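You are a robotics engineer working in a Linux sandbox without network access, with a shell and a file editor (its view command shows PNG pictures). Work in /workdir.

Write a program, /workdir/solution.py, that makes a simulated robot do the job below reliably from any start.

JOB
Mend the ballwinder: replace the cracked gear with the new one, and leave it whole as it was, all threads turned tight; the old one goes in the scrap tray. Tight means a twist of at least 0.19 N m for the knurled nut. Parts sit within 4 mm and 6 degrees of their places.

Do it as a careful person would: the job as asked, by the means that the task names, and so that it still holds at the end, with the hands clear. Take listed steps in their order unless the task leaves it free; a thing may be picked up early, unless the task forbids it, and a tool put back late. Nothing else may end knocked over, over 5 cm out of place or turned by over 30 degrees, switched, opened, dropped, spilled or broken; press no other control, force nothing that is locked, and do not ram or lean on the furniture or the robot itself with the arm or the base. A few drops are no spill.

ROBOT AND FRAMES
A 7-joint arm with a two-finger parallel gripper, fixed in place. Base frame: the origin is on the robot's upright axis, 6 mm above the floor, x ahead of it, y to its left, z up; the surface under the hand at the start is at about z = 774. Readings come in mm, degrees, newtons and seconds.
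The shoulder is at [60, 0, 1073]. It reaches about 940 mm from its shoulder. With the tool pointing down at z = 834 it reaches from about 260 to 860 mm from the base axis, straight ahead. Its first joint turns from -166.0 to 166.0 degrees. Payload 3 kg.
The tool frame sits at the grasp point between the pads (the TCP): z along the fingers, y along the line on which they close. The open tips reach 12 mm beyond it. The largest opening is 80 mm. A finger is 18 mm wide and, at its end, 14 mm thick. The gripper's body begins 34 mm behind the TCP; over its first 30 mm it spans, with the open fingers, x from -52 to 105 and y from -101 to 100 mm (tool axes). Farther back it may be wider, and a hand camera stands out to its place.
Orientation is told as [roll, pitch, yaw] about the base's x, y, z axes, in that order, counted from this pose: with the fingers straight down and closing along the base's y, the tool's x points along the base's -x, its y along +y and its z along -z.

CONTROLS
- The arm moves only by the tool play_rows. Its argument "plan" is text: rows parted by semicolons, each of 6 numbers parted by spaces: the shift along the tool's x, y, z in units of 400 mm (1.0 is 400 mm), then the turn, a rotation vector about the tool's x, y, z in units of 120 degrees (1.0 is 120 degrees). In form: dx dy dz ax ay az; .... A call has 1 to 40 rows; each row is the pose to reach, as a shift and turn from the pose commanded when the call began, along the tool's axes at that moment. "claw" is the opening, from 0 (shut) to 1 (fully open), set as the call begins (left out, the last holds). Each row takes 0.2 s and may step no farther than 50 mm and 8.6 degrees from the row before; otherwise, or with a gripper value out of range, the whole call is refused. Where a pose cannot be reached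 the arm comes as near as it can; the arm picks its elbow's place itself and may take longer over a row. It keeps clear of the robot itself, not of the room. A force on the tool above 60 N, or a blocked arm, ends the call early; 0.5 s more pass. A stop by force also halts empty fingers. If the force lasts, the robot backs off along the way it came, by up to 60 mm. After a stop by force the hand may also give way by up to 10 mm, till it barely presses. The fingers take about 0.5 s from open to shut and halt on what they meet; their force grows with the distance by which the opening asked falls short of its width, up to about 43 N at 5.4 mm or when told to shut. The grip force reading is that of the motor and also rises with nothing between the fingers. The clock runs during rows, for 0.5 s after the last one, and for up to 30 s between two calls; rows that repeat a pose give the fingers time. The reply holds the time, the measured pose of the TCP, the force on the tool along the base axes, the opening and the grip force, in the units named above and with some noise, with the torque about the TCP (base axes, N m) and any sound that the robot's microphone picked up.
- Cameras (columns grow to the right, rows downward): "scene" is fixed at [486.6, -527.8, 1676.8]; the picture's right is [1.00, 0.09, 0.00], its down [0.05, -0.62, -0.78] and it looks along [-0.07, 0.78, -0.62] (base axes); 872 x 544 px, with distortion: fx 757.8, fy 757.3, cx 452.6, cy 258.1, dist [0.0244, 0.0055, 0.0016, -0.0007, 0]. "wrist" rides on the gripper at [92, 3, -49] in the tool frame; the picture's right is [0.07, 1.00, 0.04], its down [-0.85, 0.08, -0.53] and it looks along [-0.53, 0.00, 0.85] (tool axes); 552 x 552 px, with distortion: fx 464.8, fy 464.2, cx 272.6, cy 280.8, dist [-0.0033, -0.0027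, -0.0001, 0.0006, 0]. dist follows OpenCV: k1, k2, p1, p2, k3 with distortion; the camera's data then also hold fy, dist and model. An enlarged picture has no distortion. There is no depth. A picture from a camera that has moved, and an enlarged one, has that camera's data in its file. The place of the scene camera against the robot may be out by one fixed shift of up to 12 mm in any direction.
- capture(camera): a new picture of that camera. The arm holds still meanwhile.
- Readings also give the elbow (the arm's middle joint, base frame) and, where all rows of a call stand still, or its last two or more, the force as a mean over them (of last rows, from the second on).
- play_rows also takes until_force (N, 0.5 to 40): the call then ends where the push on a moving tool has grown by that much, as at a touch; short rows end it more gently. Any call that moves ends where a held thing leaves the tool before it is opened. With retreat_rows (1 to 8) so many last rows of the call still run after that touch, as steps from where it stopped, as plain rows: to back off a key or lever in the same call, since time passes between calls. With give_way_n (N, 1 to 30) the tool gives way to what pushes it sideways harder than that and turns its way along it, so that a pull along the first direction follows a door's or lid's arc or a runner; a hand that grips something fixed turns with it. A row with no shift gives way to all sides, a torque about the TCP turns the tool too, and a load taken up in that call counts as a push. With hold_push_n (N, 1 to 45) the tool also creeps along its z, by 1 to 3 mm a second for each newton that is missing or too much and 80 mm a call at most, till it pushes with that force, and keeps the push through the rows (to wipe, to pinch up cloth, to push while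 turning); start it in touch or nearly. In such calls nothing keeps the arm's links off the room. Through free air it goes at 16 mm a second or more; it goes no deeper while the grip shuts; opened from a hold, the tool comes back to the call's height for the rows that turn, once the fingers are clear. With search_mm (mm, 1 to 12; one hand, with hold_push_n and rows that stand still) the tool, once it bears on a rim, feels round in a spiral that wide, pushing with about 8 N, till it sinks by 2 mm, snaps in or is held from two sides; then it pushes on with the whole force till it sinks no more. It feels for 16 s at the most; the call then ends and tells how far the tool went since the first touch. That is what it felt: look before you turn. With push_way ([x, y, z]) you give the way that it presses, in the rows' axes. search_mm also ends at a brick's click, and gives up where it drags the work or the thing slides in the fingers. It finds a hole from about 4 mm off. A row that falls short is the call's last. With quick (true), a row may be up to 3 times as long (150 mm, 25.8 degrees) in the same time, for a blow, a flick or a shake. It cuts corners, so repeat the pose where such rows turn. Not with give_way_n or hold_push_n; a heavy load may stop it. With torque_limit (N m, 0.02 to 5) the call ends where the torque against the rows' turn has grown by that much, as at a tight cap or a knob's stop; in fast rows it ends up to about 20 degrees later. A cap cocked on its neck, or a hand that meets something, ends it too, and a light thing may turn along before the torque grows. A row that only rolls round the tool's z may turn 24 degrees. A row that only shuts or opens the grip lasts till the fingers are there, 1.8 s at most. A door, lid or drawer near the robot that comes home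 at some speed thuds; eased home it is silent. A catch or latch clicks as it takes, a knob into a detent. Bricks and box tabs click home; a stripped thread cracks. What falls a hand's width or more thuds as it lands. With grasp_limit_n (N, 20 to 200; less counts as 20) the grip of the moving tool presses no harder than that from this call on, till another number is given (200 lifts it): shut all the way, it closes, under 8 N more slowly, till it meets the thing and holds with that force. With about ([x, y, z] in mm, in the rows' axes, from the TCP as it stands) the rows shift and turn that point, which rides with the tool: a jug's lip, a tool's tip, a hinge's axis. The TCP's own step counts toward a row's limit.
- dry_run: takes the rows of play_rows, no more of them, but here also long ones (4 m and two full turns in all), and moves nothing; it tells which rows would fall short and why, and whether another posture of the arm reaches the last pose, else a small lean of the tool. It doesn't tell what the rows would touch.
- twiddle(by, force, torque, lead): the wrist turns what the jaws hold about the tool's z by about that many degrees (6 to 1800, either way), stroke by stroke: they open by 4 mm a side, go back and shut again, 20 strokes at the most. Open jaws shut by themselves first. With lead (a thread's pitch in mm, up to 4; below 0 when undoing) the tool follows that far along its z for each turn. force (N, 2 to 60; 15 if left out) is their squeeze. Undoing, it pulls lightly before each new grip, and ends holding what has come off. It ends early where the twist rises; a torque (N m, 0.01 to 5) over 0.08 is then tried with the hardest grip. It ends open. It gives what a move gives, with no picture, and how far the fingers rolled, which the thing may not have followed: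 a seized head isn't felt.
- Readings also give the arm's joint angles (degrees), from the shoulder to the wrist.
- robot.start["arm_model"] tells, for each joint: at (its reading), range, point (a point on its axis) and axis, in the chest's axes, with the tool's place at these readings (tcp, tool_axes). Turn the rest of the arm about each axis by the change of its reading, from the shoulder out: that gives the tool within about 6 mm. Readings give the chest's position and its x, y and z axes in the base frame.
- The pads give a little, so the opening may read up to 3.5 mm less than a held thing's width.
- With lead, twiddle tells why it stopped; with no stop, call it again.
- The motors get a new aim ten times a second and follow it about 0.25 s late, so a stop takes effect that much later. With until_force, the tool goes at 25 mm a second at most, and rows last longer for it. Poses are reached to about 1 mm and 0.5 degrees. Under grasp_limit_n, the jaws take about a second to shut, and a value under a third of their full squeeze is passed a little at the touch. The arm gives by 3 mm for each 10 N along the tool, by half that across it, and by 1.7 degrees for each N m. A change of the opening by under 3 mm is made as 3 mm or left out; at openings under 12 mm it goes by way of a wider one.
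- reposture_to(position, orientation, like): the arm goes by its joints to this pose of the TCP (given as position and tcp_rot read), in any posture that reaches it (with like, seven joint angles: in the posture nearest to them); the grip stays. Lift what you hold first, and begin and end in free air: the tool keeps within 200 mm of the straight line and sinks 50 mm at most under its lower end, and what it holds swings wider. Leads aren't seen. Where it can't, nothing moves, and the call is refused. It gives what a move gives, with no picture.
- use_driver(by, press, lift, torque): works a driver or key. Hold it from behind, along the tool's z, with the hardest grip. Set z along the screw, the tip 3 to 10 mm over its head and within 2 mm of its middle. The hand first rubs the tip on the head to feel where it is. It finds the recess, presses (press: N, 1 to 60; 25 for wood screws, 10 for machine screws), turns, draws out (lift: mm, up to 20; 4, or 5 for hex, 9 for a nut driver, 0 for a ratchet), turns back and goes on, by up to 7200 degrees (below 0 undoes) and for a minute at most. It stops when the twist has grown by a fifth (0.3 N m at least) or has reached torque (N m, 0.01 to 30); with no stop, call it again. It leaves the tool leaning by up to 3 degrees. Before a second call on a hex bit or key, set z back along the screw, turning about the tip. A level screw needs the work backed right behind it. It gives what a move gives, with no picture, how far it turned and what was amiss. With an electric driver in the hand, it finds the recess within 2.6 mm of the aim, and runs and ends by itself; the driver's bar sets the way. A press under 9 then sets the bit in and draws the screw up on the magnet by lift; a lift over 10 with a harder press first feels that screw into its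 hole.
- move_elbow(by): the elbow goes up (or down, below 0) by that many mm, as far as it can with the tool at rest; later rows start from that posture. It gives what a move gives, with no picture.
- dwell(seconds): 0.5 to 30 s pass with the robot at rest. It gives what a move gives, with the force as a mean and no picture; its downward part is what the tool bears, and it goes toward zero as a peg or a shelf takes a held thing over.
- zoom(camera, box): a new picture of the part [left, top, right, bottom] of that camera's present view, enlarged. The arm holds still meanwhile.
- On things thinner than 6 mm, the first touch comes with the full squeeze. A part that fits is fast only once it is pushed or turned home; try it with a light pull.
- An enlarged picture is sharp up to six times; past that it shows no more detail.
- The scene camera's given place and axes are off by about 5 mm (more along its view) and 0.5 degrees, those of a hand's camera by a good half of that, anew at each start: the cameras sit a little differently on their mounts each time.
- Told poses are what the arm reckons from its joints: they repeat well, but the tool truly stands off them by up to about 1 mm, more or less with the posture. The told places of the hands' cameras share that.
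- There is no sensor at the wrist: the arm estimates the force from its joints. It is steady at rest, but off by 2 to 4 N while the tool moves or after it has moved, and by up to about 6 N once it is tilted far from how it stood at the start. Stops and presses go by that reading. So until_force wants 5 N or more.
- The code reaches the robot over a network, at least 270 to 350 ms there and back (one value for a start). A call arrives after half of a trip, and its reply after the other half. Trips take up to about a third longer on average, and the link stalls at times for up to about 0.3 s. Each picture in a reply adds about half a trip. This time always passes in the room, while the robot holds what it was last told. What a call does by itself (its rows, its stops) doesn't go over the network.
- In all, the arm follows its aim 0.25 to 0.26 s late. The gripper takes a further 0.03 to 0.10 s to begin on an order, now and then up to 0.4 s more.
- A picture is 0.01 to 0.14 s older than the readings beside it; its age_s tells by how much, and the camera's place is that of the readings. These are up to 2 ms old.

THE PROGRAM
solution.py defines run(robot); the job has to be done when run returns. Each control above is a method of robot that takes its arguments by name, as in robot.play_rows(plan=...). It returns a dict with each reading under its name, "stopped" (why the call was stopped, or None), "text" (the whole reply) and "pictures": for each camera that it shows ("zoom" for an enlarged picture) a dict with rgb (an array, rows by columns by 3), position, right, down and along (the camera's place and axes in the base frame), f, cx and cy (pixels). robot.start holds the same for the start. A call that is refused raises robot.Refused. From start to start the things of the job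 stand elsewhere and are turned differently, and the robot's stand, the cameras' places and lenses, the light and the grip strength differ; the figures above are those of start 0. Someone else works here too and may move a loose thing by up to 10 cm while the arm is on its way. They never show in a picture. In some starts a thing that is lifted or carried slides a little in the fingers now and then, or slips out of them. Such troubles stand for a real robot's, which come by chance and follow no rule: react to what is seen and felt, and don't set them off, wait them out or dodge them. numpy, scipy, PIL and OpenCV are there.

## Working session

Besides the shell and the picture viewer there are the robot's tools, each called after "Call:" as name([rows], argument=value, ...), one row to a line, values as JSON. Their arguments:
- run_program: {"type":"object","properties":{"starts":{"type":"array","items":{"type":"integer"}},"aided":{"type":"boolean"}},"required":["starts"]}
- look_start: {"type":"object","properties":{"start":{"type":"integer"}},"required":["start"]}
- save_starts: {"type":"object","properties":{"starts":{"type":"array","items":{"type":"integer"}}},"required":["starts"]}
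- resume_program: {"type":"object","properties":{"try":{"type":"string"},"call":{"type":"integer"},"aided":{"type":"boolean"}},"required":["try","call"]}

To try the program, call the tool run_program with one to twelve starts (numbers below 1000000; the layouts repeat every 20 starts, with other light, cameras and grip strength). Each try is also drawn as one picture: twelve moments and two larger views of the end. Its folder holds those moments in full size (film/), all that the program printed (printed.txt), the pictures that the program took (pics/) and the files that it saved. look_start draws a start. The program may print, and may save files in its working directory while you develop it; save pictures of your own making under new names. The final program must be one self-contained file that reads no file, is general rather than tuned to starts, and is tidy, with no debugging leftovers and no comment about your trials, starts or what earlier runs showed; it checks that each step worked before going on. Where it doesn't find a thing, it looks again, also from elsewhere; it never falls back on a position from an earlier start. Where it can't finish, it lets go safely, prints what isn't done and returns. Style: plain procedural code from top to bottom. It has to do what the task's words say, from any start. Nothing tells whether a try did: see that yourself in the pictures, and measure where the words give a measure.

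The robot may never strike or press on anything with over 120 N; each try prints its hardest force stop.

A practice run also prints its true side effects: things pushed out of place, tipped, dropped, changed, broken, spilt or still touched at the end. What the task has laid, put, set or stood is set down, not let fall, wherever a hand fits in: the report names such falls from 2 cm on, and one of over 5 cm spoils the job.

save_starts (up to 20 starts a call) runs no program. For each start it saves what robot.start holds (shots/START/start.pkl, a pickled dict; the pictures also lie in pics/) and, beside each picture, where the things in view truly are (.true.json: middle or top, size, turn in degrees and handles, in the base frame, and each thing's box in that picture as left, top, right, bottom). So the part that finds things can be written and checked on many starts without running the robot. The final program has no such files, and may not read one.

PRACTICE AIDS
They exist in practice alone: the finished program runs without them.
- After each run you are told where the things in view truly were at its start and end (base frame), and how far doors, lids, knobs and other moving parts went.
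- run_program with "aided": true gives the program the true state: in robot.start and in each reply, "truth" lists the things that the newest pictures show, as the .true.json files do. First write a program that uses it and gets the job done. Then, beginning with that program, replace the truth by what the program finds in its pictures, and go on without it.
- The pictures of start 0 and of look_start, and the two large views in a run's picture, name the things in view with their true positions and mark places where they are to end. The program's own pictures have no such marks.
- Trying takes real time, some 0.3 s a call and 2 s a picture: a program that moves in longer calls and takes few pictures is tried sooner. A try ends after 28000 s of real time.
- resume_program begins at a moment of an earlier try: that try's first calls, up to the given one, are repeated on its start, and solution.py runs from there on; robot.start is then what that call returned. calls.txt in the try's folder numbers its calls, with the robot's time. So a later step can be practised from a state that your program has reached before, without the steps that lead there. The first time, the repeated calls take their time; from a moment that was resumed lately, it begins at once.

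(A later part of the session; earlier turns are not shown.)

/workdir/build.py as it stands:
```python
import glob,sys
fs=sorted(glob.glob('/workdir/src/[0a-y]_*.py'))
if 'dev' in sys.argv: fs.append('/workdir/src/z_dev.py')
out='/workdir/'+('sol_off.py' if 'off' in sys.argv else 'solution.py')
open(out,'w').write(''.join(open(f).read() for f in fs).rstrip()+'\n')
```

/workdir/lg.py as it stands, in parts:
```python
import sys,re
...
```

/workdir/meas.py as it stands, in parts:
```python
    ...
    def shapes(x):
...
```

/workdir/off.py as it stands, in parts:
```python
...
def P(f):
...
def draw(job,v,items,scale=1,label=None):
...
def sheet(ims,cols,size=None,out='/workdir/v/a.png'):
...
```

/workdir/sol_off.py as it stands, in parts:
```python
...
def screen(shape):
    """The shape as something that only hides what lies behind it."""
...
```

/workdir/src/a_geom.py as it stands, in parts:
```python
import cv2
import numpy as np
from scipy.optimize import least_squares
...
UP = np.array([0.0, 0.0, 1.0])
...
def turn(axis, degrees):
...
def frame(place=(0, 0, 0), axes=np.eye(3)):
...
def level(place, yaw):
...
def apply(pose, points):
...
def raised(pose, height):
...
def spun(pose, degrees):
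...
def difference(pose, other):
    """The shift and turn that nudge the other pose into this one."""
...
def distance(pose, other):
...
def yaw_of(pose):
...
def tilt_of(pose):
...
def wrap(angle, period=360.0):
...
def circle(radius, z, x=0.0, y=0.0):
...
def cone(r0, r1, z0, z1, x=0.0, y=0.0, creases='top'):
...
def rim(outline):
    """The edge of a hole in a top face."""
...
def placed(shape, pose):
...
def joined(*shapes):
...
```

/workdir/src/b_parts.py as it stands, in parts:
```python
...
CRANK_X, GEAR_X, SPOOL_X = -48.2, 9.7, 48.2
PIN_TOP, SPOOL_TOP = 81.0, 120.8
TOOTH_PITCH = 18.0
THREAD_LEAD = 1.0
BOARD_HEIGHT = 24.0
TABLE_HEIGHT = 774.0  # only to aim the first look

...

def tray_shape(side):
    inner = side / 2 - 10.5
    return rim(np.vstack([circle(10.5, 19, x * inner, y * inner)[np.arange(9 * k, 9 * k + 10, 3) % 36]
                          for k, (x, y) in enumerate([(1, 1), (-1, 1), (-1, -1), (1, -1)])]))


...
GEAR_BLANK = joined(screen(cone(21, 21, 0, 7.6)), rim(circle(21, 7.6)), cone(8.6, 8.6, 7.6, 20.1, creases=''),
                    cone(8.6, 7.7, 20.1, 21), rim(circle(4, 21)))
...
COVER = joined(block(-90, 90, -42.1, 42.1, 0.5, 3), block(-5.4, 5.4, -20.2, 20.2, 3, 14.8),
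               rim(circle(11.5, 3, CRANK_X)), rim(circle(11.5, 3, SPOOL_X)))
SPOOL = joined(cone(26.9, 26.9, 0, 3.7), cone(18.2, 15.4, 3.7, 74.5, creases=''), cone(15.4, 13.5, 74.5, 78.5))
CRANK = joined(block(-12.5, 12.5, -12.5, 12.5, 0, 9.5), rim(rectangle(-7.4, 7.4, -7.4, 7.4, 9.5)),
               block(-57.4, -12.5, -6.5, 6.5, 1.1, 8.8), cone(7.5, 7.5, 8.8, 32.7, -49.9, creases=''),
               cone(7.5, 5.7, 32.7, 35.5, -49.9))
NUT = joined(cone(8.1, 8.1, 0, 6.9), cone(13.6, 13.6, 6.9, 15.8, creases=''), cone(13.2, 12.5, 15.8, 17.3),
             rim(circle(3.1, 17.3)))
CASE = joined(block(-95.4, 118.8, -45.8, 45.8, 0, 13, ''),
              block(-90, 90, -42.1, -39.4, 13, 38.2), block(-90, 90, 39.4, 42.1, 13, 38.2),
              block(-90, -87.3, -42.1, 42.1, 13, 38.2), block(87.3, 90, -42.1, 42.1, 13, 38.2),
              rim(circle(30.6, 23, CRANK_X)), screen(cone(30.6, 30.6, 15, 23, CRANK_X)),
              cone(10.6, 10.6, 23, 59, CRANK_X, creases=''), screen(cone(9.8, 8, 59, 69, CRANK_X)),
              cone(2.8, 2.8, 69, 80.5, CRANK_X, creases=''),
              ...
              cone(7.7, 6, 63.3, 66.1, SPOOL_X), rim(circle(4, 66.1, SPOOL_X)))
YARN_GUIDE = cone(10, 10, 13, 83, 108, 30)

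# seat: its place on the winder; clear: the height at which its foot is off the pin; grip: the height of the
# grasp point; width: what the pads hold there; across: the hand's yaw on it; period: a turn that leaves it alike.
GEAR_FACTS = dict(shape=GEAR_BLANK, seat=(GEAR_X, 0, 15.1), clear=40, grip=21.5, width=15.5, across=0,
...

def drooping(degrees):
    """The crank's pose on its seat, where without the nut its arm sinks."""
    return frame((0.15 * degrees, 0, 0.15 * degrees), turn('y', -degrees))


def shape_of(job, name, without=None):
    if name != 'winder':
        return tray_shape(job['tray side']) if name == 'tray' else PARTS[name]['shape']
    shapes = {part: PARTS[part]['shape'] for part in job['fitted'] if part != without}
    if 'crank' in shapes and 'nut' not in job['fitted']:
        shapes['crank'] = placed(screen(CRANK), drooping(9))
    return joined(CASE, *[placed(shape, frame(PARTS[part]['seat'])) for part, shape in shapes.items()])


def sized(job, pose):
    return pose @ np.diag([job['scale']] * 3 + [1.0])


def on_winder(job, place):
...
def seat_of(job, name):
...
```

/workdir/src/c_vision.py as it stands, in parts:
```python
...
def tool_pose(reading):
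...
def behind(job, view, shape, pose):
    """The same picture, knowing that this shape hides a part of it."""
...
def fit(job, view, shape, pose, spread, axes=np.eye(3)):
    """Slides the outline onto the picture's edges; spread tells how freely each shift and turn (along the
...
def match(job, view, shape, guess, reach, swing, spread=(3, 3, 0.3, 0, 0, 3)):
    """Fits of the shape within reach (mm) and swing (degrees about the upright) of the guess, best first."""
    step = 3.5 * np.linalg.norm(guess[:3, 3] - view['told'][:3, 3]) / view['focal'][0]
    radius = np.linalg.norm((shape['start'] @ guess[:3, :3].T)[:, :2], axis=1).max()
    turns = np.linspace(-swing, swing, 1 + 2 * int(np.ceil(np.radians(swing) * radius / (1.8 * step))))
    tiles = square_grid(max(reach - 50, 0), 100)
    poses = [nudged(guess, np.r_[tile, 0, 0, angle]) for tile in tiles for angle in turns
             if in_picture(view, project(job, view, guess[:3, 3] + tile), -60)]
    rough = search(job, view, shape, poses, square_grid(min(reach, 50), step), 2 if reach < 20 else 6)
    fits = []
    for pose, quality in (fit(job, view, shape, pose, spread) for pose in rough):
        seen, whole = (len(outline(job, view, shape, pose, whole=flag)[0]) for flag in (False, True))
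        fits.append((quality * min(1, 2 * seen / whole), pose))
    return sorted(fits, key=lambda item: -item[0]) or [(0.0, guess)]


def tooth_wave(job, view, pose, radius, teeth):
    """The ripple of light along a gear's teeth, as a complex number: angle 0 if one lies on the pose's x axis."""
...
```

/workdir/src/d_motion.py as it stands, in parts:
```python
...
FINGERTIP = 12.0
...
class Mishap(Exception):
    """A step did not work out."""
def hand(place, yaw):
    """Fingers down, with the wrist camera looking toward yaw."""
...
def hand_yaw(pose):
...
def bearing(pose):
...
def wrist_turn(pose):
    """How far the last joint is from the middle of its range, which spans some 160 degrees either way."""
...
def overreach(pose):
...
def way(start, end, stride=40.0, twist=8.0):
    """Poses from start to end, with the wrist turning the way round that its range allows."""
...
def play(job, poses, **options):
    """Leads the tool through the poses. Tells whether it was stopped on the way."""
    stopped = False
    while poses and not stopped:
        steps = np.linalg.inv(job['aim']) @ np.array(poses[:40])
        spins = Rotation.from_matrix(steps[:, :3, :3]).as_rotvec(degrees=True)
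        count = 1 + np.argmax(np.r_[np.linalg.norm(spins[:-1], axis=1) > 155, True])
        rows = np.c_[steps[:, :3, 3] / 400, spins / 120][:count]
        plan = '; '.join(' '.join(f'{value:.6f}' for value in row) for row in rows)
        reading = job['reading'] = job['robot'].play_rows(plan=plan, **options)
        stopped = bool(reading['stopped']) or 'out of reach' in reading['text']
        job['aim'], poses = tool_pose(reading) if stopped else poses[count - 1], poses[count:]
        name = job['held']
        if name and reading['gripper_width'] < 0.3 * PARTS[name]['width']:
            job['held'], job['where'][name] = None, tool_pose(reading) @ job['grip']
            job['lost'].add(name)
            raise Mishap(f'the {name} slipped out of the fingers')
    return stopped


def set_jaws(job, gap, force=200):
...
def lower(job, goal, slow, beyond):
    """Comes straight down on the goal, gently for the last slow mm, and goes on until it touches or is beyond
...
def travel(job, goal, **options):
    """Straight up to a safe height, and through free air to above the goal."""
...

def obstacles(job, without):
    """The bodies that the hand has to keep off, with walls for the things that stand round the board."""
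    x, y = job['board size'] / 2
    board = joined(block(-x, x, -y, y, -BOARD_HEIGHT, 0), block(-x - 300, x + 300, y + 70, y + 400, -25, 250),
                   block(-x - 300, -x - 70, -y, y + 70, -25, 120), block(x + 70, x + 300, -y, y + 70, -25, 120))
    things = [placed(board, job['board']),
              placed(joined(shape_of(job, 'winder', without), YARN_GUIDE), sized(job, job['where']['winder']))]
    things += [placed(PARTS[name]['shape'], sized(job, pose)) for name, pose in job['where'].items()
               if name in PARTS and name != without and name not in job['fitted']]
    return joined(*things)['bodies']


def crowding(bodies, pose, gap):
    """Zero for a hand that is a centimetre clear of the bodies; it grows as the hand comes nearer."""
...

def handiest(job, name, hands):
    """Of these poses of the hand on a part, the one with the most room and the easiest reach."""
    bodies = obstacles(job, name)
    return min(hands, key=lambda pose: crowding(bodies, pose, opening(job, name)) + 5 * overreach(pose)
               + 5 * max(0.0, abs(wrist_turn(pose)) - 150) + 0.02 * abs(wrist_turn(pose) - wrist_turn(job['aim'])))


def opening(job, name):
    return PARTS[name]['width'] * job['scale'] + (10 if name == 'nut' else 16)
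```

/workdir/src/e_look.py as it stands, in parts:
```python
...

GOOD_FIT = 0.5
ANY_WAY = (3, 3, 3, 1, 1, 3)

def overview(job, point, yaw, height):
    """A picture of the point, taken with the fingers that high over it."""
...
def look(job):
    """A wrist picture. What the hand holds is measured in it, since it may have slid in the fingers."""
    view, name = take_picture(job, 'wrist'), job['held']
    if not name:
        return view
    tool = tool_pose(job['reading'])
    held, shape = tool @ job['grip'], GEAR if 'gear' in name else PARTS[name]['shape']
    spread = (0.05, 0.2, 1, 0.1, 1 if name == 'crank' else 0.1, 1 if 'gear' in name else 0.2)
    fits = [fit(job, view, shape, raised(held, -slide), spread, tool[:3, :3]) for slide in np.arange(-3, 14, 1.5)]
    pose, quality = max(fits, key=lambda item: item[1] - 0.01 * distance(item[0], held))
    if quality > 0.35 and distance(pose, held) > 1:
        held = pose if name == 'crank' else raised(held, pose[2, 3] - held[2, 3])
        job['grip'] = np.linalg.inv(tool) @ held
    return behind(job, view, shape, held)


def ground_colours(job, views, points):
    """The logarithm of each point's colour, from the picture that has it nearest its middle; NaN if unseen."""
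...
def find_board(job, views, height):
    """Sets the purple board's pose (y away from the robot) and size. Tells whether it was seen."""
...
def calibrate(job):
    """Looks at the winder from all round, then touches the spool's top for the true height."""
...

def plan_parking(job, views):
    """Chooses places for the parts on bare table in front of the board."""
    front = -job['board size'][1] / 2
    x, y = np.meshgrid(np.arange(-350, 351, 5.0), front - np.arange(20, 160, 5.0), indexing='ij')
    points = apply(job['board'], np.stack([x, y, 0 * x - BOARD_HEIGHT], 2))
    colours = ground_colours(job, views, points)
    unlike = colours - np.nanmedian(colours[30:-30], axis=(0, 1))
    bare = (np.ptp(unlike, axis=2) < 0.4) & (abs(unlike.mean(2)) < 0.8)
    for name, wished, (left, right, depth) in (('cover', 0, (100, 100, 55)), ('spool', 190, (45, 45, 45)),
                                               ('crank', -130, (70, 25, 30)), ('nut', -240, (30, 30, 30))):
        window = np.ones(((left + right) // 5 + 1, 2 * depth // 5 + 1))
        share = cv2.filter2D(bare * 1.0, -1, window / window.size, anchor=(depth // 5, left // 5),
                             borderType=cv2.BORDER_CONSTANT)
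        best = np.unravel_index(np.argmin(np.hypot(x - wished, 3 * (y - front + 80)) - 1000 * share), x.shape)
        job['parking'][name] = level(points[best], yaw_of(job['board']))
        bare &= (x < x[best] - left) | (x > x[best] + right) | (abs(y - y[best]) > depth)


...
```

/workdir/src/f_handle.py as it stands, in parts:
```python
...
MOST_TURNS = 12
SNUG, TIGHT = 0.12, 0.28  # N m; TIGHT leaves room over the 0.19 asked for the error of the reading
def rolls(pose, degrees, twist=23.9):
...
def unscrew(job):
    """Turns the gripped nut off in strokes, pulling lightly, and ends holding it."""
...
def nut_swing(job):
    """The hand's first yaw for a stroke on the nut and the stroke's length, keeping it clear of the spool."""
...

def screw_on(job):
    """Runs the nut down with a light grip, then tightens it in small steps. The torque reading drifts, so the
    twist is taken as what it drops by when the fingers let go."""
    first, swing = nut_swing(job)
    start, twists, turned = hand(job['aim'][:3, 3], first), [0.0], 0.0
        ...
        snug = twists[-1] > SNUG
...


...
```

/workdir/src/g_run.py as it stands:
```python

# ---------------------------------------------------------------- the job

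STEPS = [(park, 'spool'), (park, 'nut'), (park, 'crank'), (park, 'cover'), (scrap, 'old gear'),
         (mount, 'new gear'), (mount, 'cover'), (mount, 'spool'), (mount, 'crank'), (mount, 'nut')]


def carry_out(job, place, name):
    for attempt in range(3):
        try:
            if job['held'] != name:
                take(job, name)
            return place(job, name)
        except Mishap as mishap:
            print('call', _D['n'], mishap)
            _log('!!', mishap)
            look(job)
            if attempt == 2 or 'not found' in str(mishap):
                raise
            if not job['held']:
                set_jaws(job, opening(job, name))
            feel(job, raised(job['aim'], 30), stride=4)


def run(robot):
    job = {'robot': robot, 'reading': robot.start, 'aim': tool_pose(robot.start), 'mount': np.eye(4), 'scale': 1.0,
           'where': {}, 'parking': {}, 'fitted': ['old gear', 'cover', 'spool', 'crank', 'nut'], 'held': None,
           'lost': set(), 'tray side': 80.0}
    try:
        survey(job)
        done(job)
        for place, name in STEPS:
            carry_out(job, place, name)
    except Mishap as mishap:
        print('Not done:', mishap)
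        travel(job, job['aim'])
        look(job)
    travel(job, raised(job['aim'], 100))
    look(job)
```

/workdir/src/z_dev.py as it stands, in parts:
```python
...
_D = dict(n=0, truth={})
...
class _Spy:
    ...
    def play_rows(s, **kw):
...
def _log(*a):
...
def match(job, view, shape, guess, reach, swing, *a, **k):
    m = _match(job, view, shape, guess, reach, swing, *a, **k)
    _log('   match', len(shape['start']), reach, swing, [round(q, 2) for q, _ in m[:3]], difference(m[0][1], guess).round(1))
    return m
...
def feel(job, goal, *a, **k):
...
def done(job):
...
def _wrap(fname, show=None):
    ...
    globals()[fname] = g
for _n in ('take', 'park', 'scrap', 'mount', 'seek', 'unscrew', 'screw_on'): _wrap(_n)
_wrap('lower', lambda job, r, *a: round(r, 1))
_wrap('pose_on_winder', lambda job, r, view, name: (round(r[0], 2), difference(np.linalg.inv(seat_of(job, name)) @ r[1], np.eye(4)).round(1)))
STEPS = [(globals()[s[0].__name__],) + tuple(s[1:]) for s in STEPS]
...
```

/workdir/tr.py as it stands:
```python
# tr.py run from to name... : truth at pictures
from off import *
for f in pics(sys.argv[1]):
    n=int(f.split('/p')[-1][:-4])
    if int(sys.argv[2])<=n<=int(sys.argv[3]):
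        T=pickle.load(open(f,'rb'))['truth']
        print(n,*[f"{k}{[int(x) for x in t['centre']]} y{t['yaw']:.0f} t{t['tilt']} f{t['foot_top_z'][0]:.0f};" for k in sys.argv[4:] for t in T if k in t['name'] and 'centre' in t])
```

```bash
cd /workdir && cp -r src src_v1 && python3 - <<'E'
import re
def sub(f, a, b):
    s=open(f).read(); assert s.count(a)==1,(f,a,s.count(a)); open(f,'w').write(s.replace(a,b))
def between(f, a, b, new):
    s=open(f).read(); i=s.index(a); j=s.index(b,i) if b else len(s); open(f,'w').write(s[:i]+new+s[j:])

sub('src/a_geom.py','import cv2\n','''"""Mends the ballwinder: takes it apart, scraps the cracked gear, fits the new one and puts it together again.

Things are found by laying the outlines of simple models on the edges in the wrist camera's pictures. Poses are
4 x 4 matrices in the base frame, in mm. All that is known at a moment is kept in the dict called job.
"""
import cv2
''')

f='src/b_parts.py'
between(f,'def tray_shape','TOOTH = ','')
sub(f,'YARN_GUIDE = cone(10, 10, 13, 83, 108, 30)\n','''YARN_GUIDE = cone(10, 10, 13, 83, 108, 30)
TRAY = rim(np.vstack([circle(10.5, 19, 29.5 * x, 29.5 * y)[np.arange(9 * k, 9 * k + 10, 3) % 36]
                      for k, (x, y) in enumerate([(1, 1), (-1, 1), (-1, -1), (1, -1)])]))
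''')
between(f,'# seat: its place','def drooping','''# seat: its place on the winder; pin: how far it has to rise from there to be free; grip: the height of the grasp
# point; width: what the pads hold there; across: the hand's yaw on it; period: a turn that leaves it alike;
# twists: the turns to try when it is held up on its way down the pin.
GEAR_FACTS = dict(shape=GEAR_BLANK, seat=(GEAR_X, 0, 15.1), pin=25, grip=21.5, width=15.5, across=0,
                  period=TOOTH_PITCH, twists=(-5, 5, -10))
PARTS = {
    'spool': dict(shape=SPOOL, seat=(SPOOL_X, 0, 42.3), pin=25, grip=62, width=31.3, across=0,
                  period=10, twists=(-12, 12)),
    'nut': dict(shape=NUT, seat=(CRANK_X, 0, 69.3), pin=12, grip=17, width=25, across=0,
                period=10, twists=(-20,)),
    'crank': dict(shape=CRANK, seat=(CRANK_X, 0, 59.7), pin=22, grip=13.5, width=23.9, across=0,
                  period=360, twists=(-6, 6, -15, 15, -30, 30)),
    'cover': dict(shape=COVER, seat=(0, 0, 38.4), pin=43, grip=16.8, width=10.5, across=90,
                  period=180, twists=(-1.5, 1.5)),
    'old gear': GEAR_FACTS,
    'new gear': GEAR_FACTS,
}


''')
sub(f,"period=180, twists=(-1.5","period=360, twists=(-1.5")
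sub(f,'PIN_TOP, SPOOL_TOP = 81.0, 120.8','SPOOL_TOP = 120.8')
sub(f,"return tray_shape(job['tray side']) if name","return TRAY if name")
sub(f,"""    return joined(CASE, *[placed(shape, frame(PARTS[part]['seat'])) for part, shape in shapes.items()])""",
"""    return joined(CASE, *[placed(shape, raised(frame(PARTS[part]['seat']), job['fitted'][part]))
                          for part, shape in shapes.items()])""")

f='src/c_vision.py'
sub(f,"min(1, 2 * seen / whole)","min(1, (4 if reach < 20 else 2) * seen / whole)")

f='src/d_motion.py'
sub(f,"""        reading = job['reading'] = job['robot'].play_rows(plan=plan, **options)
""","""        try:
            reading = job['reading'] = job['robot'].play_rows(plan=plan, **options)
        except job['robot'].Refused as refusal:
            raise Mishap(f'a move was refused: {refusal}') from refusal
""")
sub(f,"""            job['lost'].add(name)
""","""            job['astray'].add(name)
""")
sub(f,'''def obstacles(job, without):''','''def back_off(job):
    """Rises gently out of the work."""
    feel(job, raised(job['aim'], 45 if job['held'] else 30), stride=5)
    travel(job, job['aim'])


def obstacles(job, without):''')

f='src/e_look.py'
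sub(f,"GOOD_FIT = 0.5\n","GOOD_FIT, FAIR_FIT = 0.5, 0.42\n")
sub(f,"quality > 0.35 and","quality > 0.25 and")
between(f,'def plan_parking',None,'''def map_table(job, views):
    """Notes where the table in front of the board is bare."""
    x, y = np.meshgrid(np.arange(-350, 351, 5.0), np.arange(60, -80, -5.0), indexing='ij')
    points = apply(job['board'], np.stack([x, y - 80 - job['board size'][1] / 2, 0 * x - BOARD_HEIGHT], 2))
    colours = ground_colours(job, views, points)
    unlike = colours - np.nanmedian(colours[30:-30], axis=(0, 1))
    job['table'] = x, y, points, (np.ptp(unlike, axis=2) < 0.4) & (abs(unlike.mean(2)) < 0.8)


def free_place(job, name):
    """Takes a place for a part out of the bare table."""
    x, y, points, bare = job['table']
    wished, left, right, depth = {'cover': (0, 100, 100, 55), 'spool': (190, 45, 45, 45), 'crank': (-130, 70, 25, 30),
                                  'nut': (-240, 30, 30, 30)}.get(name, (280, 40, 40, 40))
    window = np.ones(((left + right) // 5 + 1, 2 * depth // 5 + 1))
    share = cv2.filter2D(bare * 1.0, -1, window / window.size, anchor=(depth // 5, left // 5),
                         borderType=cv2.BORDER_CONSTANT)
    best = np.unravel_index(np.argmin(np.hypot(x - wished, 3 * y) - 1000 * share), x.shape)
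    bare &= (x < x[best] - left) | (x > x[best] + right) | (abs(y - y[best]) > depth)
    return level(points[best], yaw_of(job['board']))


def sightings_of(job, view, name, guess, reach):
    """Where the picture may show a thing, within reach of the guess; the likeliest first."""
    if name != 'winder':
        view = behind(job, view, shape_of(job, 'winder', name), job['where']['winder'])
    swing = 0 if name in PARTS and PARTS[name]['period'] < 90 else 4 if reach < 20 else 45 if name == 'tray' else 180
    found = match(job, view, shape_of(job, name), guess, reach, swing)
    if 'gear' in name:
        other = job['where'].get('old gear' if name == 'new gear' else 'new gear', np.eye(4))
        waves = [tooth_wave(job, view, pose, 23.3, 20) for _, pose in found]
        found = [(quality * min(1.0, abs(wave) / 0.06), spun(pose, np.degrees(np.angle(-wave)) / 20))
                 for (quality, pose), wave in zip(found, waves) if distance(pose, other) > 15]
    return sorted([item for item in found if item[0] > FAIR_FIT], key=lambda item: -item[0])


def resting_poses(job, name):
    """Poses of a thing of which one is right, but for a shift and a turn on what it stands on."""
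    last = job['where'][name]
    on_board = level((*last[:2, 3], job['board'][2, 3]), yaw_of(last))
    if name == 'tray':
        return [on_board @ np.diag([size, size, 1, 1]) for size in np.arange(0.9, 1.2, 0.025) / job['scale']]
    return [last] if name == 'winder' else [on_board, raised(on_board, -BOARD_HEIGHT)]


def seek(job, name, views):
    """Searches these pictures for a thing, and then new ones from several sides, until two agree on it."""
    last, views, places, searched = job['where'][name], list(views), [], 0
    for x, y, yaw in ((0, 0, 0), (0, 0, 110), (130, 0, -60), (-130, 0, 60), (0, -130, 170), (0, 130, 0),
                      (300, 0, 0), (-300, 0, 0)):
        point = np.r_[last[:2, 3] + job['board'][:2, :2] @ (x, y), job['board'][2, 3]]
        views.append(overview(job, point, bearing(last) + yaw, 220))
        places += [pose for view in views[searched:] for guess in resting_poses(job, name)
                   for _, pose in sightings_of(job, view, name, guess, 250)[:3]]
        searched = len(views)
        votes = [[item for view in views for item in sightings_of(job, view, name, pose, 2)[:1]] for pose in places]
        best = max(votes, key=lambda found: sum(quality - FAIR_FIT for quality, _ in found), default=[])
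        if sum(quality > GOOD_FIT for quality, _ in best) > 1:
            job['where'][name] = max(best, key=lambda item: item[0])[1]
            return
    raise Mishap(f'the {name} was not found')


def approach(job, name, hand_pose, **options):
    """Hovers over the hand's pose at a thing, once that thing is seen to be in place. Gives the view from there."""
    for _ in range(6):
        before = job['where'][name]
        travel(job, hand_pose(), **options)
        view = look(job)
        found = sightings_of(job, view, name, before, 12)
        if found and (found[0][0] > GOOD_FIT or distance(before, found[0][1]) < 2):
            job['where'][name] = found[0][1]
            if distance(before, job['where'][name]) < 8:
                return view
        else:
            seek(job, name, [view])
            if distance(before, job['where'][name]) < 3:
                travel(job, hand_pose(), **options)
                return view
    raise Mishap(f'the {name} could not be made out')


def pose_on_pin(job, view, name):
    """How well a part is seen on its pin, its height over its seat, and its pose. Without the nut, the crank droops."""
    seat, facts = seat_of(job, name), PARTS[name]
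    view = behind(job, view, shape_of(job, 'winder', name), job['where']['winder'])
    spread = (0.5, 0.3, 0.5, 0.5, 2, 2) if name == 'crank' else (0.3, 0.3, 1, 0.3, 0.3, 0.3)
    fits = [fit(job, view, facts['shape'], raised(seat, rise) @ drooping(droop), spread, seat[:3, :3])
            for rise in range(0, facts['pin'], 2) for droop in range(0, 17 if name == 'crank' else 1, 4)]
    pose, quality = max(fits, key=lambda item: item[1] - 0.005 * distance(item[0], seat))
    return quality, pose[2, 3] - seat[2, 3] - 0.2 * tilt_of(pose), pose


def locate(job, name):
    """Finds out where a part has come to rest after leaving the fingers."""
    job['fitted'].pop(name, None)
    hover = job['aim']
    if np.linalg.norm(difference(job['where'][name], seat_of(job, name))[:2]) < 15:
        for yaw in (None, 90, -90):
            if yaw:
                hover = hand(hover[:3, 3], yaw_of(job['where']['winder']) + yaw)
            quality, rise, _ = pose_on_pin(job, approach(job, 'winder', lambda: hover, claw=1.0), name)
            if quality > FAIR_FIT:
                job['fitted'][name] = rise if rise > SEATED else 0.0
                break
    if name not in job['fitted']:
        last = job['where'][name]
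        job['where'][name] = level(last[:3, 3], yaw_of(last))
        approach(job, name, lambda: hand(job['where'][name][:3, 3], hand_yaw(hover)), claw=1.0)
    job['astray'].remove(name)


def survey(job):
    views = calibrate(job)
    job['board'][2, 3] = job['where']['winder'][2, 3]
    ends = [overview(job, apply(job['board'], (x, -90, 0)), yaw_of(job['board']) + 90, 360) for x in (-160, 160)]
    find_board(job, views + ends, job['board'][2, 3])
    map_table(job, [behind(job, view, shape_of(job, 'winder'), job['where']['winder']) for view in ends])
    for name, x, view in (('new gear', 200, ends[1]), ('tray', -200, ends[0])):
        job['where'][name] = job['board'] @ frame((x, 0, 0))
        seek(job, name, [view])
''')
sub('src/b_parts.py','THREAD_LEAD = 1.0\n','THREAD_LEAD = 1.0\nSEATED, ON_THREAD = 2.5, 9.0  # how far over its seat a part may seem to be, and a nut that has just been started\n')

f='src/f_handle.py'
between(f,'def screw_on',None,'''def start_nut(job):
    """Gives the nut its first stroke and tries it with a light pull."""
    first, swing = nut_swing(job)
    rest, stroke = job['aim'], wrap(first - swing - hand_yaw(job['aim']))
    play(job, rolls(raised(rest, -1.7), stroke, 12) + [spun(rest, stroke)] * 2, torque_limit=0.25)
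    if not feel(job, raised(job['aim'], 6), force=5, stride=0.6):
        raise Mishap('the nut has not caught the thread')


def screw_on(job):
    """Runs the nut down with a light grip, then tightens it in small steps. The torque reading drifts, so the
    twist is taken as what it drops by when the fingers let go."""
    first, swing = nut_swing(job)
    start = hand((on_pin(job, 'nut') @ np.linalg.inv(usual_grip(job, 'nut')))[:3, 3], first)
    travel(job, start, claw=opening(job, 'nut') / 80)
    if lower(job, start, 10, 0) > 3:
        raise Mishap('the fingers were held up over the nut')
    twists, turned = [0.0], 0.0
    while turned < MOST_TURNS * 360 and sum(twist > SNUG for twist in twists) < 20:
        snug = twists[-1] > SNUG
        rows = [start] * 4 + rolls(raised(start, -3 if snug else -1.7), -5 if snug else -swing, 12)
        play(job, rows, claw=0.0, grasp_limit_n=200 if snug else 20, torque_limit=0.55 if snug else 0.25)
        loaded = job['reading']
        set_jaws(job, opening(job, 'nut'))
        if loaded['gripper_width'] < 0.7 * PARTS['nut']['width']:
            raise Mishap('the fingers lost the nut')
        twists.append(loaded['ft_torque'][2] - job['reading']['ft_torque'][2])
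        if min(twists[-2:]) > TIGHT:
            return
        stroke = wrap(first - hand_yaw(job['aim']))
        start, turned = raised(start, -stroke / 360 * THREAD_LEAD), turned + stroke
        play(job, rolls(spun(start, -stroke), stroke))
    raise Mishap('the nut does not come tight')


# ---------------------------------------------------------------- taking and placing

ASIDES = [(0, 0)] + [(1.4, angle) for angle in range(0, 360, 60)] + [(2.5, angle) for angle in range(30, 360, 60)]


def usual_grip(job, name):
    """A part's pose in the tool frame."""
    height = (PARTS[name]['grip'] - FINGERTIP) * job['scale'] + FINGERTIP
    return np.linalg.inv(hand(height * UP, PARTS[name]['across']))


def hand_on(job, name, pose, grip):
    """The handiest pose of the hand that has the part at this pose, or at one that is as good."""
    turns = np.arange(0, 360, PARTS[name]['period'])
    return handiest(job, name, [spun(pose, angle) @ np.linalg.inv(grip) for angle in turns])


def take(job, name):
    if job['held'] == name:
        return
    fitted, grip = name in job['fitted'], usual_grip(job, name)

    def hand_pose():
        pose = hand_on(job, name, on_pin(job, name) if fitted else job['where'][name], grip)
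        return spun(pose, -90 - wrist_turn(pose)) if fitted and name == 'nut' else pose

    view = approach(job, 'winder' if fitted else name, hand_pose, claw=1.0)
    goal = hand_pose()
    if fitted and name == 'crank':
        pose = pose_on_pin(job, view, name)[2]
        job['crank turn'] = wrap(yaw_of(pose) - yaw_of(job['where']['winder']))
        goal = spun(goal, job['crank turn'])
        grip = np.linalg.inv(goal) @ pose
    set_jaws(job, opening(job, name))
    if lower(job, goal, 10, 0) > 3:
        raise Mishap(f'the fingers were held up over the {name}')
    job['where'][name] = goal @ grip
    job['astray'].add(name)
    if abs(set_jaws(job, 0) - PARTS[name]['width'] * job['scale']) > 3:
        raise Mishap(f'the fingers did not close on the {name}')
    if fitted and name == 'nut':
        job['tight'] = False
        unscrew(job)
    job['held'], job['grip'] = name, grip
    job['fitted'].pop(name, None)
    if fitted and feel(job, raised(job['aim'], PARTS[name]['pin'] * job['scale'] + 5), stride=3):
        raise Mishap(f'the {name} is stuck')


def let_go(job):
    name, job['held'] = job['held'], None
    job['where'][name] = tool_pose(job['reading']) @ job['grip']
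    set_jaws(job, opening(job, name))
    back_off(job)
    locate(job, name)


def height_over(job, goal, doubt):
    """How far the held part is over the goal. If by more than the doubt, it may only have slid in the fingers."""
    if doubt < (job['aim'] @ job['grip'] - goal)[2, 3] < doubt + 8:
        look(job)
    return (job['aim'] @ job['grip'] - goal)[2, 3]


def park(job, name):
    take(job, name)
    place = free_place(job, name)
    travel(job, hand_on(job, name, place, job['grip']))
    look(job)
    lower(job, hand_on(job, name, place, job['grip']), 10, 12)
    if abs(height_over(job, place, 6)) > 8:
        raise Mishap(f'the {name} did not meet the table where it should')
    let_go(job)


def scrap(job, name):
    def floor():
        return level(job['where']['tray'][:3, 3] + 3 * UP, yaw_of(job['where']['tray']))

    take(job, name)
    approach(job, 'tray', lambda: hand_on(job, name, floor(), job['grip']))
    lower(job, hand_on(job, name, floor(), job['grip']), 22, 8)
    if abs(height_over(job, floor(), 6)) > 7:
        raise Mishap('the old gear did not meet the floor of the tray')
    let_go(job)


def slip_on(job, name, seat):
    """Lowers the held part over its pin. Where it is held up, it is twisted under a light push and, if that is no
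    help, lifted and tried a little aside."""
    facts, home = PARTS[name], ON_THREAD if name == 'nut' else SEATED
    for radius, angle in ASIDES:
        goal = frame(radius * turn('z', angle)[:, 0]) @ seat @ np.linalg.inv(job['grip'])
        for twist in (0, *facts['twists']):
            if twist:
                pressed = raised(job['aim'], -2)
                play(job, way(pressed, raised(spun(goal, twist), pressed[2, 3] - goal[2, 3]), twist=2))
            lower(job, spun(goal, twist), facts['pin'] + 6, 6)
            height = height_over(job, seat, home)
            if height < -4.5:
                raise Mishap(f'the {name} met nothing at its seat')
            if height < home:
                return
        feel(job, raised(goal, job['aim'][2, 3] - goal[2, 3] + 3), stride=0.6)
    raise Mishap(f'the {name} does not go onto its seat')


def mount(job, name):
    def hand_pose(yaw=0.0):
        pose = hand_on(job, name, spun(seat_of(job, name), yaw), job['grip'])
        return spun(pose, nut_swing(job)[0] - hand_yaw(pose)) if name == 'nut' else pose

    take(job, name)
    view = approach(job, 'winder', hand_pose)
    yaw = job['crank turn'] if name == 'crank' else 0.0
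    if name == 'new gear':
        view = behind(job, view, CASE, job['where']['winder'])
        wave = sum(tooth_wave(job, view, on_winder(job, (x, 0, 15.1)), radius, teeth)
                   for x, radius, teeth in ((CRANK_X, 33, 28), (SPOOL_X, 13.7, 12)))
        yaw = -np.degrees(np.angle(wave)) / 20
    goal = hand_pose(yaw)
    slip_on(job, name, goal @ job['grip'])
    if name == 'nut':
        start_nut(job)
    elif name in ('crank', 'cover'):
        play(job, way(job['aim'], spun(job['aim'], wrap(hand_yaw(goal) - yaw - hand_yaw(job['aim']))), twist=4))
    let_go(job)


def fasten(job, name):
    if job['tight'] or job['fitted'].get(name, np.inf) > ON_THREAD:
        mount(job, name)
    if job['fitted'].get(name, np.inf) > ON_THREAD:
        raise Mishap('the nut is not on its thread')
    job['astray'].add(name)
    screw_on(job)
    job['tight'] = True
    back_off(job)
''')

open('src/g_run.py','w').write('''

# ---------------------------------------------------------------- the job

def is_parked(job, name):
    return name not in job['fitted'] and job['where'][name][2, 3] < job['board'][2, 3] - BOARD_HEIGHT / 2


def is_scrapped(job, name):
    if name in job['fitted']:
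        return False
    approach(job, 'tray', lambda: hand(job['where']['tray'][:3, 3], hand_yaw(job['aim'])))
    return distance(job['where'][name], job['where']['tray']) < 20


def is_seated(job, name):
    return job['fitted'].get(name) == 0 and (name != 'nut' or job['tight'])


ATTEMPTS = 7
STEPS = ([(park, is_parked, name) for name in ('spool', 'nut', 'crank', 'cover')] + [(scrap, is_scrapped, 'old gear')]
         + [(mount, is_seated, name) for name in ('new gear', 'cover', 'spool', 'crank')]
         + [(fasten, is_seated, 'nut')])


def carry_out(job, action, is_done, name):
    """Repeats a step until it is seen to be done. Tells whether it is."""
    in_the_work = False
    for _ in range(ATTEMPTS):
        try:
            if in_the_work:
                if not job['held']:
                    set_jaws(job, max(opening(job, name), job['reading']['gripper_width']))
                back_off(job)
            if not job['held']:
                if name in job['astray']:
                    locate(job, name)
                if is_done(job, name):
                    return True
            action(job, name)
            in_the_work = False
        except Mishap as mishap:
            print(f'Trouble: {mishap}.')
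            in_the_work = True
    return False


def run(robot):
    job = {'robot': robot, 'reading': robot.start, 'aim': tool_pose(robot.start),
           'mount': np.eye(4),  # how the wrist camera sits off its told pose
           'scale': 1.0,
           'where': {},  # the poses of the winder, the tray and the loose parts
           'fitted': dict.fromkeys(('old gear', 'cover', 'spool', 'crank', 'nut'), 0.0),  # heights over their seats
           'astray': set(),  # parts that were handled and have not been seen at rest since
           'held': None, 'tight': False}
    steps = list(STEPS)
    try:
        survey(job)
        while steps and carry_out(job, *steps[0]):
            steps.pop(0)
        if job['held']:
            carry_out(job, park, is_parked, job['held'])
        travel(job, raised(job['aim'], 100))
    except Mishap as mishap:
        print(f'Trouble: {mishap}.')
    if steps:
        print('Not done:', ', '.join(f'{action.__name__} the {name}' for action, _, name in steps) + '.')
    else:
        print('The ballwinder is mended and the cracked gear is in the scrap tray.')
''')
open('src/b_parts.py','a').write('''

def on_pin(job, name):
    return raised(seat_of(job, name), job['fitted'][name])
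''')

f='src/z_dev.py'
sub(f,"for _n in ('take', 'park', 'scrap', 'mount', 'seek', 'unscrew', 'screw_on'): _wrap(_n)","""for _n in ('take', 'park', 'scrap', 'mount', 'seek', 'unscrew', 'screw_on', 'slip_on', 'locate', 'start_nut'): _wrap(_n)
_survey = survey
def survey(job):
    _survey(job); done(job)
_init = Mishap.__init__
def _mis(s, *a):
    _init(s, *a); _log('!!', *a); print('call', _D['n'], end=' ')
Mishap.__init__ = _mis
_wrap('height_over', lambda job, r, *a: round(r, 1))""")
between(f,"_wrap('pose_on_winder'","STEPS =","""_wrap('pose_on_pin', lambda job, r, view, name: (round(r[0], 2), round(r[1], 1), difference(np.linalg.inv(seat_of(job, name)) @ r[2], np.eye(4)).round(1)))
""")
sub(f,"    _log('   match',","    if reach == 12: _log('   match',")
E
python3 build.py dev && python3 -c "import solution" && python3 -m pyflakes solution.py 2>/dev/null | head
```

```text
(no output)
```

```bash
cd /workdir && cat > ed.py <<'E'
def sub(f, a, b):
    f='/workdir/src/'+f; s=open(f).read(); assert s.count(a)==1,(f,a,s.count(a)); open(f,'w').write(s.replace(a,b))
def between(f, a, b, new):
    f='/workdir/src/'+f; s=open(f).read(); i=s.index(a); j=s.index(b,i) if b else len(s); open(f,'w').write(s[:i]+new+s[j:])
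E
python3 - <<'E'
from ed import *
sub('d_motion.py',"            job['astray'].add(name)\n","")
s=open('src/f_handle.py').read(); i=s.index('def usual_grip'); j=s.index('def take'); blk=s[i:j]; open('src/f_handle.py','w').write(s[:i]+s[j:])
between('d_motion.py','def handiest',None,'''def opening(job, name):
    return PARTS[name]['width'] * job['scale'] + (10 if name == 'nut' else 16)


def usual_grip(job, name):
    """A part's pose in the tool frame."""
    height = (PARTS[name]['grip'] - FINGERTIP) * job['scale'] + FINGERTIP
    return np.linalg.inv(hand(height * UP, PARTS[name]['across']))


def hand_on(job, name, pose, grip):
    """Of the poses of the hand that have the part at this pose, or at one that is as good, the one with the most
    room and the easiest reach."""
    bodies = obstacles(job, name)
    hands = [spun(pose, angle) @ np.linalg.inv(grip) for angle in np.arange(0, 360, PARTS[name]['period'])]
    return min(hands, key=lambda pose: crowding(bodies, pose, opening(job, name)) + 5 * overreach(pose)
               + 5 * max(0.0, abs(wrist_turn(pose)) - 150) + 0.02 * abs(wrist_turn(pose) - wrist_turn(job['aim'])))
''')
between('e_look.py','def locate','def survey','''def locate(job, name):
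    """Finds out where a part has come to rest after leaving the fingers."""
    job['fitted'].pop(name, None)
    last = job['where'][name]
    if np.linalg.norm(difference(last, seat_of(job, name))[:2]) < 15:
        for yaw in hand_yaw(job['aim']), bearing(last) + 10, bearing(last) + 130:
            view = approach(job, 'winder', lambda: hand(seat_of(job, name)[:3, 3], yaw), claw=1.0)
            quality, rise, _ = pose_on_pin(job, view, name)
            if quality > FAIR_FIT:
                job['fitted'][name] = rise if rise > SEATED else 0.0
                break
    if name not in job['fitted']:
        job['where'][name] = level(last[:3, 3], yaw_of(last))
        approach(job, name, lambda: hand_on(job, name, job['where'][name], usual_grip(job, name)), claw=1.0)
    job['astray'].remove(name)


''')
E
python3 build.py dev && python3 -c "import solution"
```

```text
(no output)
```

Call:
run_program(starts=[5], aided=true)

```text
start 5: the program ran to its end; ended at 1519 s after 311 calls; force stops 0; side effects: none; picture: runs/018_start5/film.png
truly, at the start (base frame, mm): ballwinder base middle [552.0, 344.0, 835.0], turned -35.0 degrees; large gear middle [504.0, 378.0, 836.0], turned -35.0 degrees; new gear middle [648.0, 149.0, 805.0], turned -153.0 degrees; gear cover middle [542.0, 351.0, 840.0], turned -35.0 degrees; winding spool middle [581.0, 324.0, 875.0], turned -35.0 degrees; crank middle [485.0, 391.0, 871.0], turned 145.0 degrees; knurled nut middle [504.0, 378.0, 871.0], turned -35.0 degrees; scrap top [447.0, 515.0, 799.0], turned 12.0 degrees; purple project board middle [581.0, 325.0, 783.0], turned -46.0 degrees
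truly, at the end (base frame, mm): ballwinder base middle [552.0, 344.0, 835.0], turned -35.0 degrees; large gear middle [503.0, 377.0, 836.0], turned -35.0 degrees; gear cover middle [542.0, 350.0, 840.0], turned -34.0 degrees; winding spool middle [573.0, 54.0, 810.0], turned -57.0 degrees; crank middle [335.0, 297.0, 789.0], turned 135.0 degrees; knurled nut middle [274.0, 361.0, 780.0], turned -31.0 degrees; cracked gear middle [450.0, 516.0, 809.0], turned -24.0 degrees; scrap top [448.0, 517.0, 799.0], turned 12.0 degrees; small orange t-shirt middle [118.0, 555.0, 803.0], its own corners (two of the hem, then the upper outer ends) [[177.0, 503.0, 773.0], [120.0, 547.0, 773.0], [152.0, 659.0, 773.0], [103.0, 462.0, 773.0]], the middle of its top edge [74.0, 630.0, 777.0], 20% lying open; scrap tray middle [448.0, 517.0, 805.0], turned 12.0 degrees; iron heat dial middle [405.0, 756.0, 851.0], turned to 0.0 degrees (shut 0.0, open 270.0); iron middle [394.0, 745.0, 847.0], turned 45.0 degrees
truly, parts that move: starch bottle trigger turns from 0 (shut) to 20 (open) degrees: -0 at the start, -0 to -0 on the way, -0 at the end; iron heat dial turns from 0 (shut) to 270 (open) degrees: 0 at the start, 0 to 0 on the way, 0 at the end; bobbin winder start key slides from 0 (shut) to 2 (open) mm: -0 at the start, -0 to -0 on the way, -0 at the end
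scale 0.982 true 0.983 err [ 0.3  0.1 -0.2] yaw 0.0 mount [ 1.2 -2.5 -2.2  0.3  0.2  0.2] board [-1. -1.] 0.1 [587. 229.] [585.0, 225.0, 23.0]
call 154 Trouble: the fingers did not close on the cover.
call 195 Trouble: the winder was not found.
call 218 Trouble: the winder was not found.
call 241 Trouble: the winder was not found.
call 264 Trouble: the winder was not found.
call 287 Trouble: the winder was not found.
call 310 Trouble: the winder was not found.
Not done: mount the cover, mount the spool, mount the crank, fasten the nut.
```

```bash
cd /workdir; python3 lg.py 018_start5 125 200 | cut -c1-420; python3 tr.py 018_start5 130 176 cover base "new gear" | cut -c1-200
```

```text
; feel False short by 0.0 |p128; match 16 12 4 [0.87] [2.3 -0.3 -1.7 0. 0. -0.1]; lower 2.8; height_over 2.8; feel False short by 0.0
132 >> locate old gear |p134; match 288 12 0 [0.74] [-0.2 -0.6 0.3 0. 0. -0.3] |p136; match 16 12 4 [0.84] [0.7 1.6 -0.3 0. 0. 0.]
136 >> mount new gear
136 >> take new gear |p138; match 288 12 0 [0.7] [0.7 -0.1 0.3 0. 0. -0.2]; lower 0.0 |p143; match 672 12 4 [0.79 0.25] [-0.1 -0.3 -0.3 0. 0. -0.]
143 >> slip_on new gear; lower 0.8; height_over 0.8; feel False short by 0.0
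147 >> locate new gear |p149; match 672 12 4 [0.78] [0.1 0.1 0.1 0. 0. 0.]; pose_on_pin new gear (0.77 0.5 array([-0.1 0.1 0.5 0.  -0.2 -0.]))
149 >> mount cover
149 >> take cover |p151; match 96 12 4 [0.75] [0.1 -0.2 0. 0. 0. 0.]; lower 0.0; !! the fingers did not close on the cover; feel False short by 0.0
157 >> locate cover |p159; match 96 12 4 [0.23 0.15] [12.8 -2.3 -0.1 0. 0. 1.5]
159 >> seek cover |p161 |p163; match 96 12 4 [0.75] [-0.6 -0. -0.1 0. 0. 0.]
163 >> mount cover
163 >> take cover |p165; match 96 12 4 [0.75] [0.3 0.1 0. 0. 0. 0.]; lower 0.0 |p170; match 960 12 4 [0.55] [0.1 0.2 0.1 0. 0. 0.1]
170 >> slip_on cover; lower -1.3; height_over -1.3; feel False short by 0.0
175 >> locate cover |p177; match 960 12 4 [0.22] [-0. 0.1 -0.1 0. 0. -0.1]
177 >> seek winder |p179 |p181 |p184 |p186 |p188 |p191 |p193 |p195; !! the winder was not found; feel False short by 0.0
198 >> locate cover |p200; match 960 12 4 [0.25] [-0. -0. -0. 0. 0. -0.1]
200 >> seek winder
134 cover[441, 189, 779] y-46 t0 f772; base[552, 344, 835] y-35 t0 f795; new gear[649, 149, 805] y-154 t0 f795;
136 cover[441, 189, 779] y-46 t0 f772; base[552, 344, 835] y-35 t0 f795; new gear[649, 149, 805] y-154 t0 f795;
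138 cover[441, 189, 779] y-46 t0 f772; base[552, 344, 835] y-35 t0 f795; new gear[649, 149, 805] y-154 t0 f795;
143 cover[441, 189, 779] y-46 t0 f772; base[552, 344, 835] y-35 t0 f795; new gear[549, 346, 894] y-143 t0 f884;
149 cover[441, 189, 779] y-46 t0 f772; base[552, 344, 835] y-35 t0 f795; new gear[550, 345, 820] y-143 t0 f810;
151 cover[441, 189, 779] y-46 t0 f772; base[552, 344, 835] y-35 t0 f795; new gear[550, 345, 820] y-143 t0 f810;
159 cover[403, 120, 779] y-45 t0 f772; base[552, 344, 835] y-35 t0 f795; new gear[550, 345, 820] y-143 t0 f810;
161 cover[403, 120, 779] y-45 t0 f772; base[552, 344, 835] y-35 t0 f795; new gear[550, 345, 820] y-143 t0 f810;
163 cover[403, 120, 779] y-45 t0 f772; base[552, 344, 835] y-35 t0 f795; new gear[550, 345, 820] y-143 t0 f810;
165 cover[403, 120, 779] y-45 t0 f772; base[552, 344, 835] y-35 t0 f795; new gear[550, 345, 820] y-143 t0 f810;
170 cover[542, 350, 899] y-35 t0 f891; base[552, 344, 835] y-35 t0 f795; new gear[550, 345, 820] y-143 t0 f810;
```

```bash
cd /workdir && python3 - <<'E'
from ed import *
between('b_parts.py','def shape_of','def sized','''def shape_of(job, name, without=None):
    """A thing's shape. On the winder, a part whose pose is in doubt only hides what lies behind its seat."""
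    if name != 'winder':
        return TRAY if name == 'tray' else PARTS[name]['shape']
    shapes = {part: PARTS[part]['shape'] for part in job['fitted']}
    shapes.update({part: screen(PARTS[part]['shape']) for part in job['astray'] - {job['held']}})
    if 'crank' in shapes and not (job['fitted'].get('nut') == 0):
        shapes['crank'] = placed(screen(CRANK), drooping(9))
    return joined(CASE, *[placed(shape, raised(frame(PARTS[part]['seat']), job['fitted'].get(part, 0)))
                          for part, shape in shapes.items() if part != without])


''')
sub('b_parts.py',"not (job['fitted'].get('nut') == 0)","job['fitted'].get('nut') != 0")
E
cat > t8.py <<'E'
from off import *
ims=[]
for n in (177,179,181,184):
    job,v,T=P(f'runs/018_start5/p{n}.pkl')
    m=match(job,v,shape_of(job,'winder'),job['where']['winder'],12,4)
    print(n,m[0][0],difference(m[0][1],job['where']['winder']).round(1), pose_on_pin(job,v,'cover')[:2])
    ims.append(draw(job,v,[(shape_of(job,'winder'),m[0][1])]))
sheet(ims,2,450)
E
python3 t8.py
```

```text
177 0.48493698239326477 [ 0.1  0.  -0.2  0.   0.  -0. ] (0.8885424137115479, -0.2846426438332971)
179 0.4364396333694458 [-0.   0.7 -0.2  0.   0.   0.4] (0.7573735117912292, -0.6670832083408679)
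181 0.5836995840072632 [-0.4  0.1 -0.2  0.   0.   0.1] (0.8362709283828735, 0.18947787644898287)
184 0.5688443183898926 [-0.8 -0.3 -0.   0.   0.   0.3] (0.9352472424507141, -0.35951548100789155)
```

View /workdir/v/a.png

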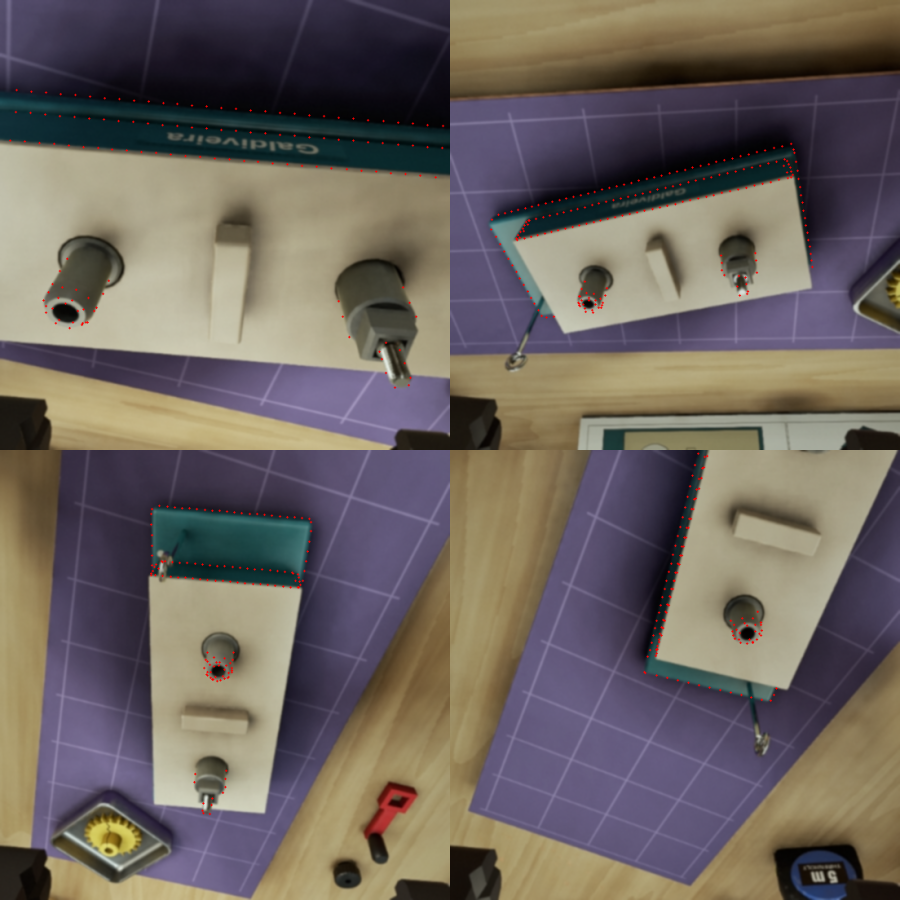

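```bash
cd /workdir && python3 - <<'E'
from ed import *
between('b_parts.py','def shape_of','def sized','''def shape_of(job, name, without=None):
    if name != 'winder':
        return TRAY if name == 'tray' else PARTS[name]['shape']
    shapes = {part: PARTS[part]['shape'] for part in job['fitted'] if part != without}
    if 'crank' in shapes and job['fitted'].get('nut') != 0:
        shapes['crank'] = placed(screen(CRANK), drooping(9))
    return joined(CASE, *[placed(shape, raised(frame(PARTS[part]['seat']), job['fitted'][part]))
                          for part, shape in shapes.items()])


''')
sub('e_look.py',"""    found = match(job, view, shape_of(job, name), guess, reach, swing)
""","""    found = match(job, view, shape_of(job, name), guess, reach, swing)
    if name == 'winder' and job['astray'] in job['fitted']:
        found += match(job, view, shape_of(job, name, job['astray']), guess, reach, swing)
""")
between('e_look.py','def locate','def survey','''def locate(job, name):
    """Finds out where a part has come to rest after leaving the fingers."""
    last = job['where'][name]
    if name in job['fitted'] or np.linalg.norm(difference(last, seat_of(job, name))[:2]) < 15:
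        job['fitted'][name] = 0.0
        for yaw in hand_yaw(job['aim']), bearing(last) + 10, bearing(last) + 130:
            view = approach(job, 'winder', lambda: hand(seat_of(job, name)[:3, 3], yaw), claw=1.0)
            quality, rise, _ = pose_on_pin(job, view, name)
            if quality > FAIR_FIT:
                job['fitted'][name], job['astray'] = rise if rise > SEATED else 0.0, None
                return
        del job['fitted'][name]
    job['where'][name] = level(last[:3, 3], yaw_of(last))
    approach(job, name, lambda: hand_on(job, name, job['where'][name], usual_grip(job, name)), claw=1.0)
    job['astray'] = None


''')
sub('f_handle.py',"""    job['where'][name] = goal @ grip
    job['astray'].add(name)
""","""    job['where'][name], job['astray'] = goal @ grip, name
""")
sub('f_handle.py',"    job['astray'].add(name)\n    screw_on","    job['astray'] = name\n    screw_on")
sub('g_run.py',"if name in job['astray']:","if job['astray']:")
sub('g_run.py',"'astray': set(),  # parts that were handled and have not been seen at rest since","'astray': None,  # the part that was last handled, until it is seen at rest")
E
python3 build.py dev && python3 -c "import solution"
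```

```text
(no output)
```

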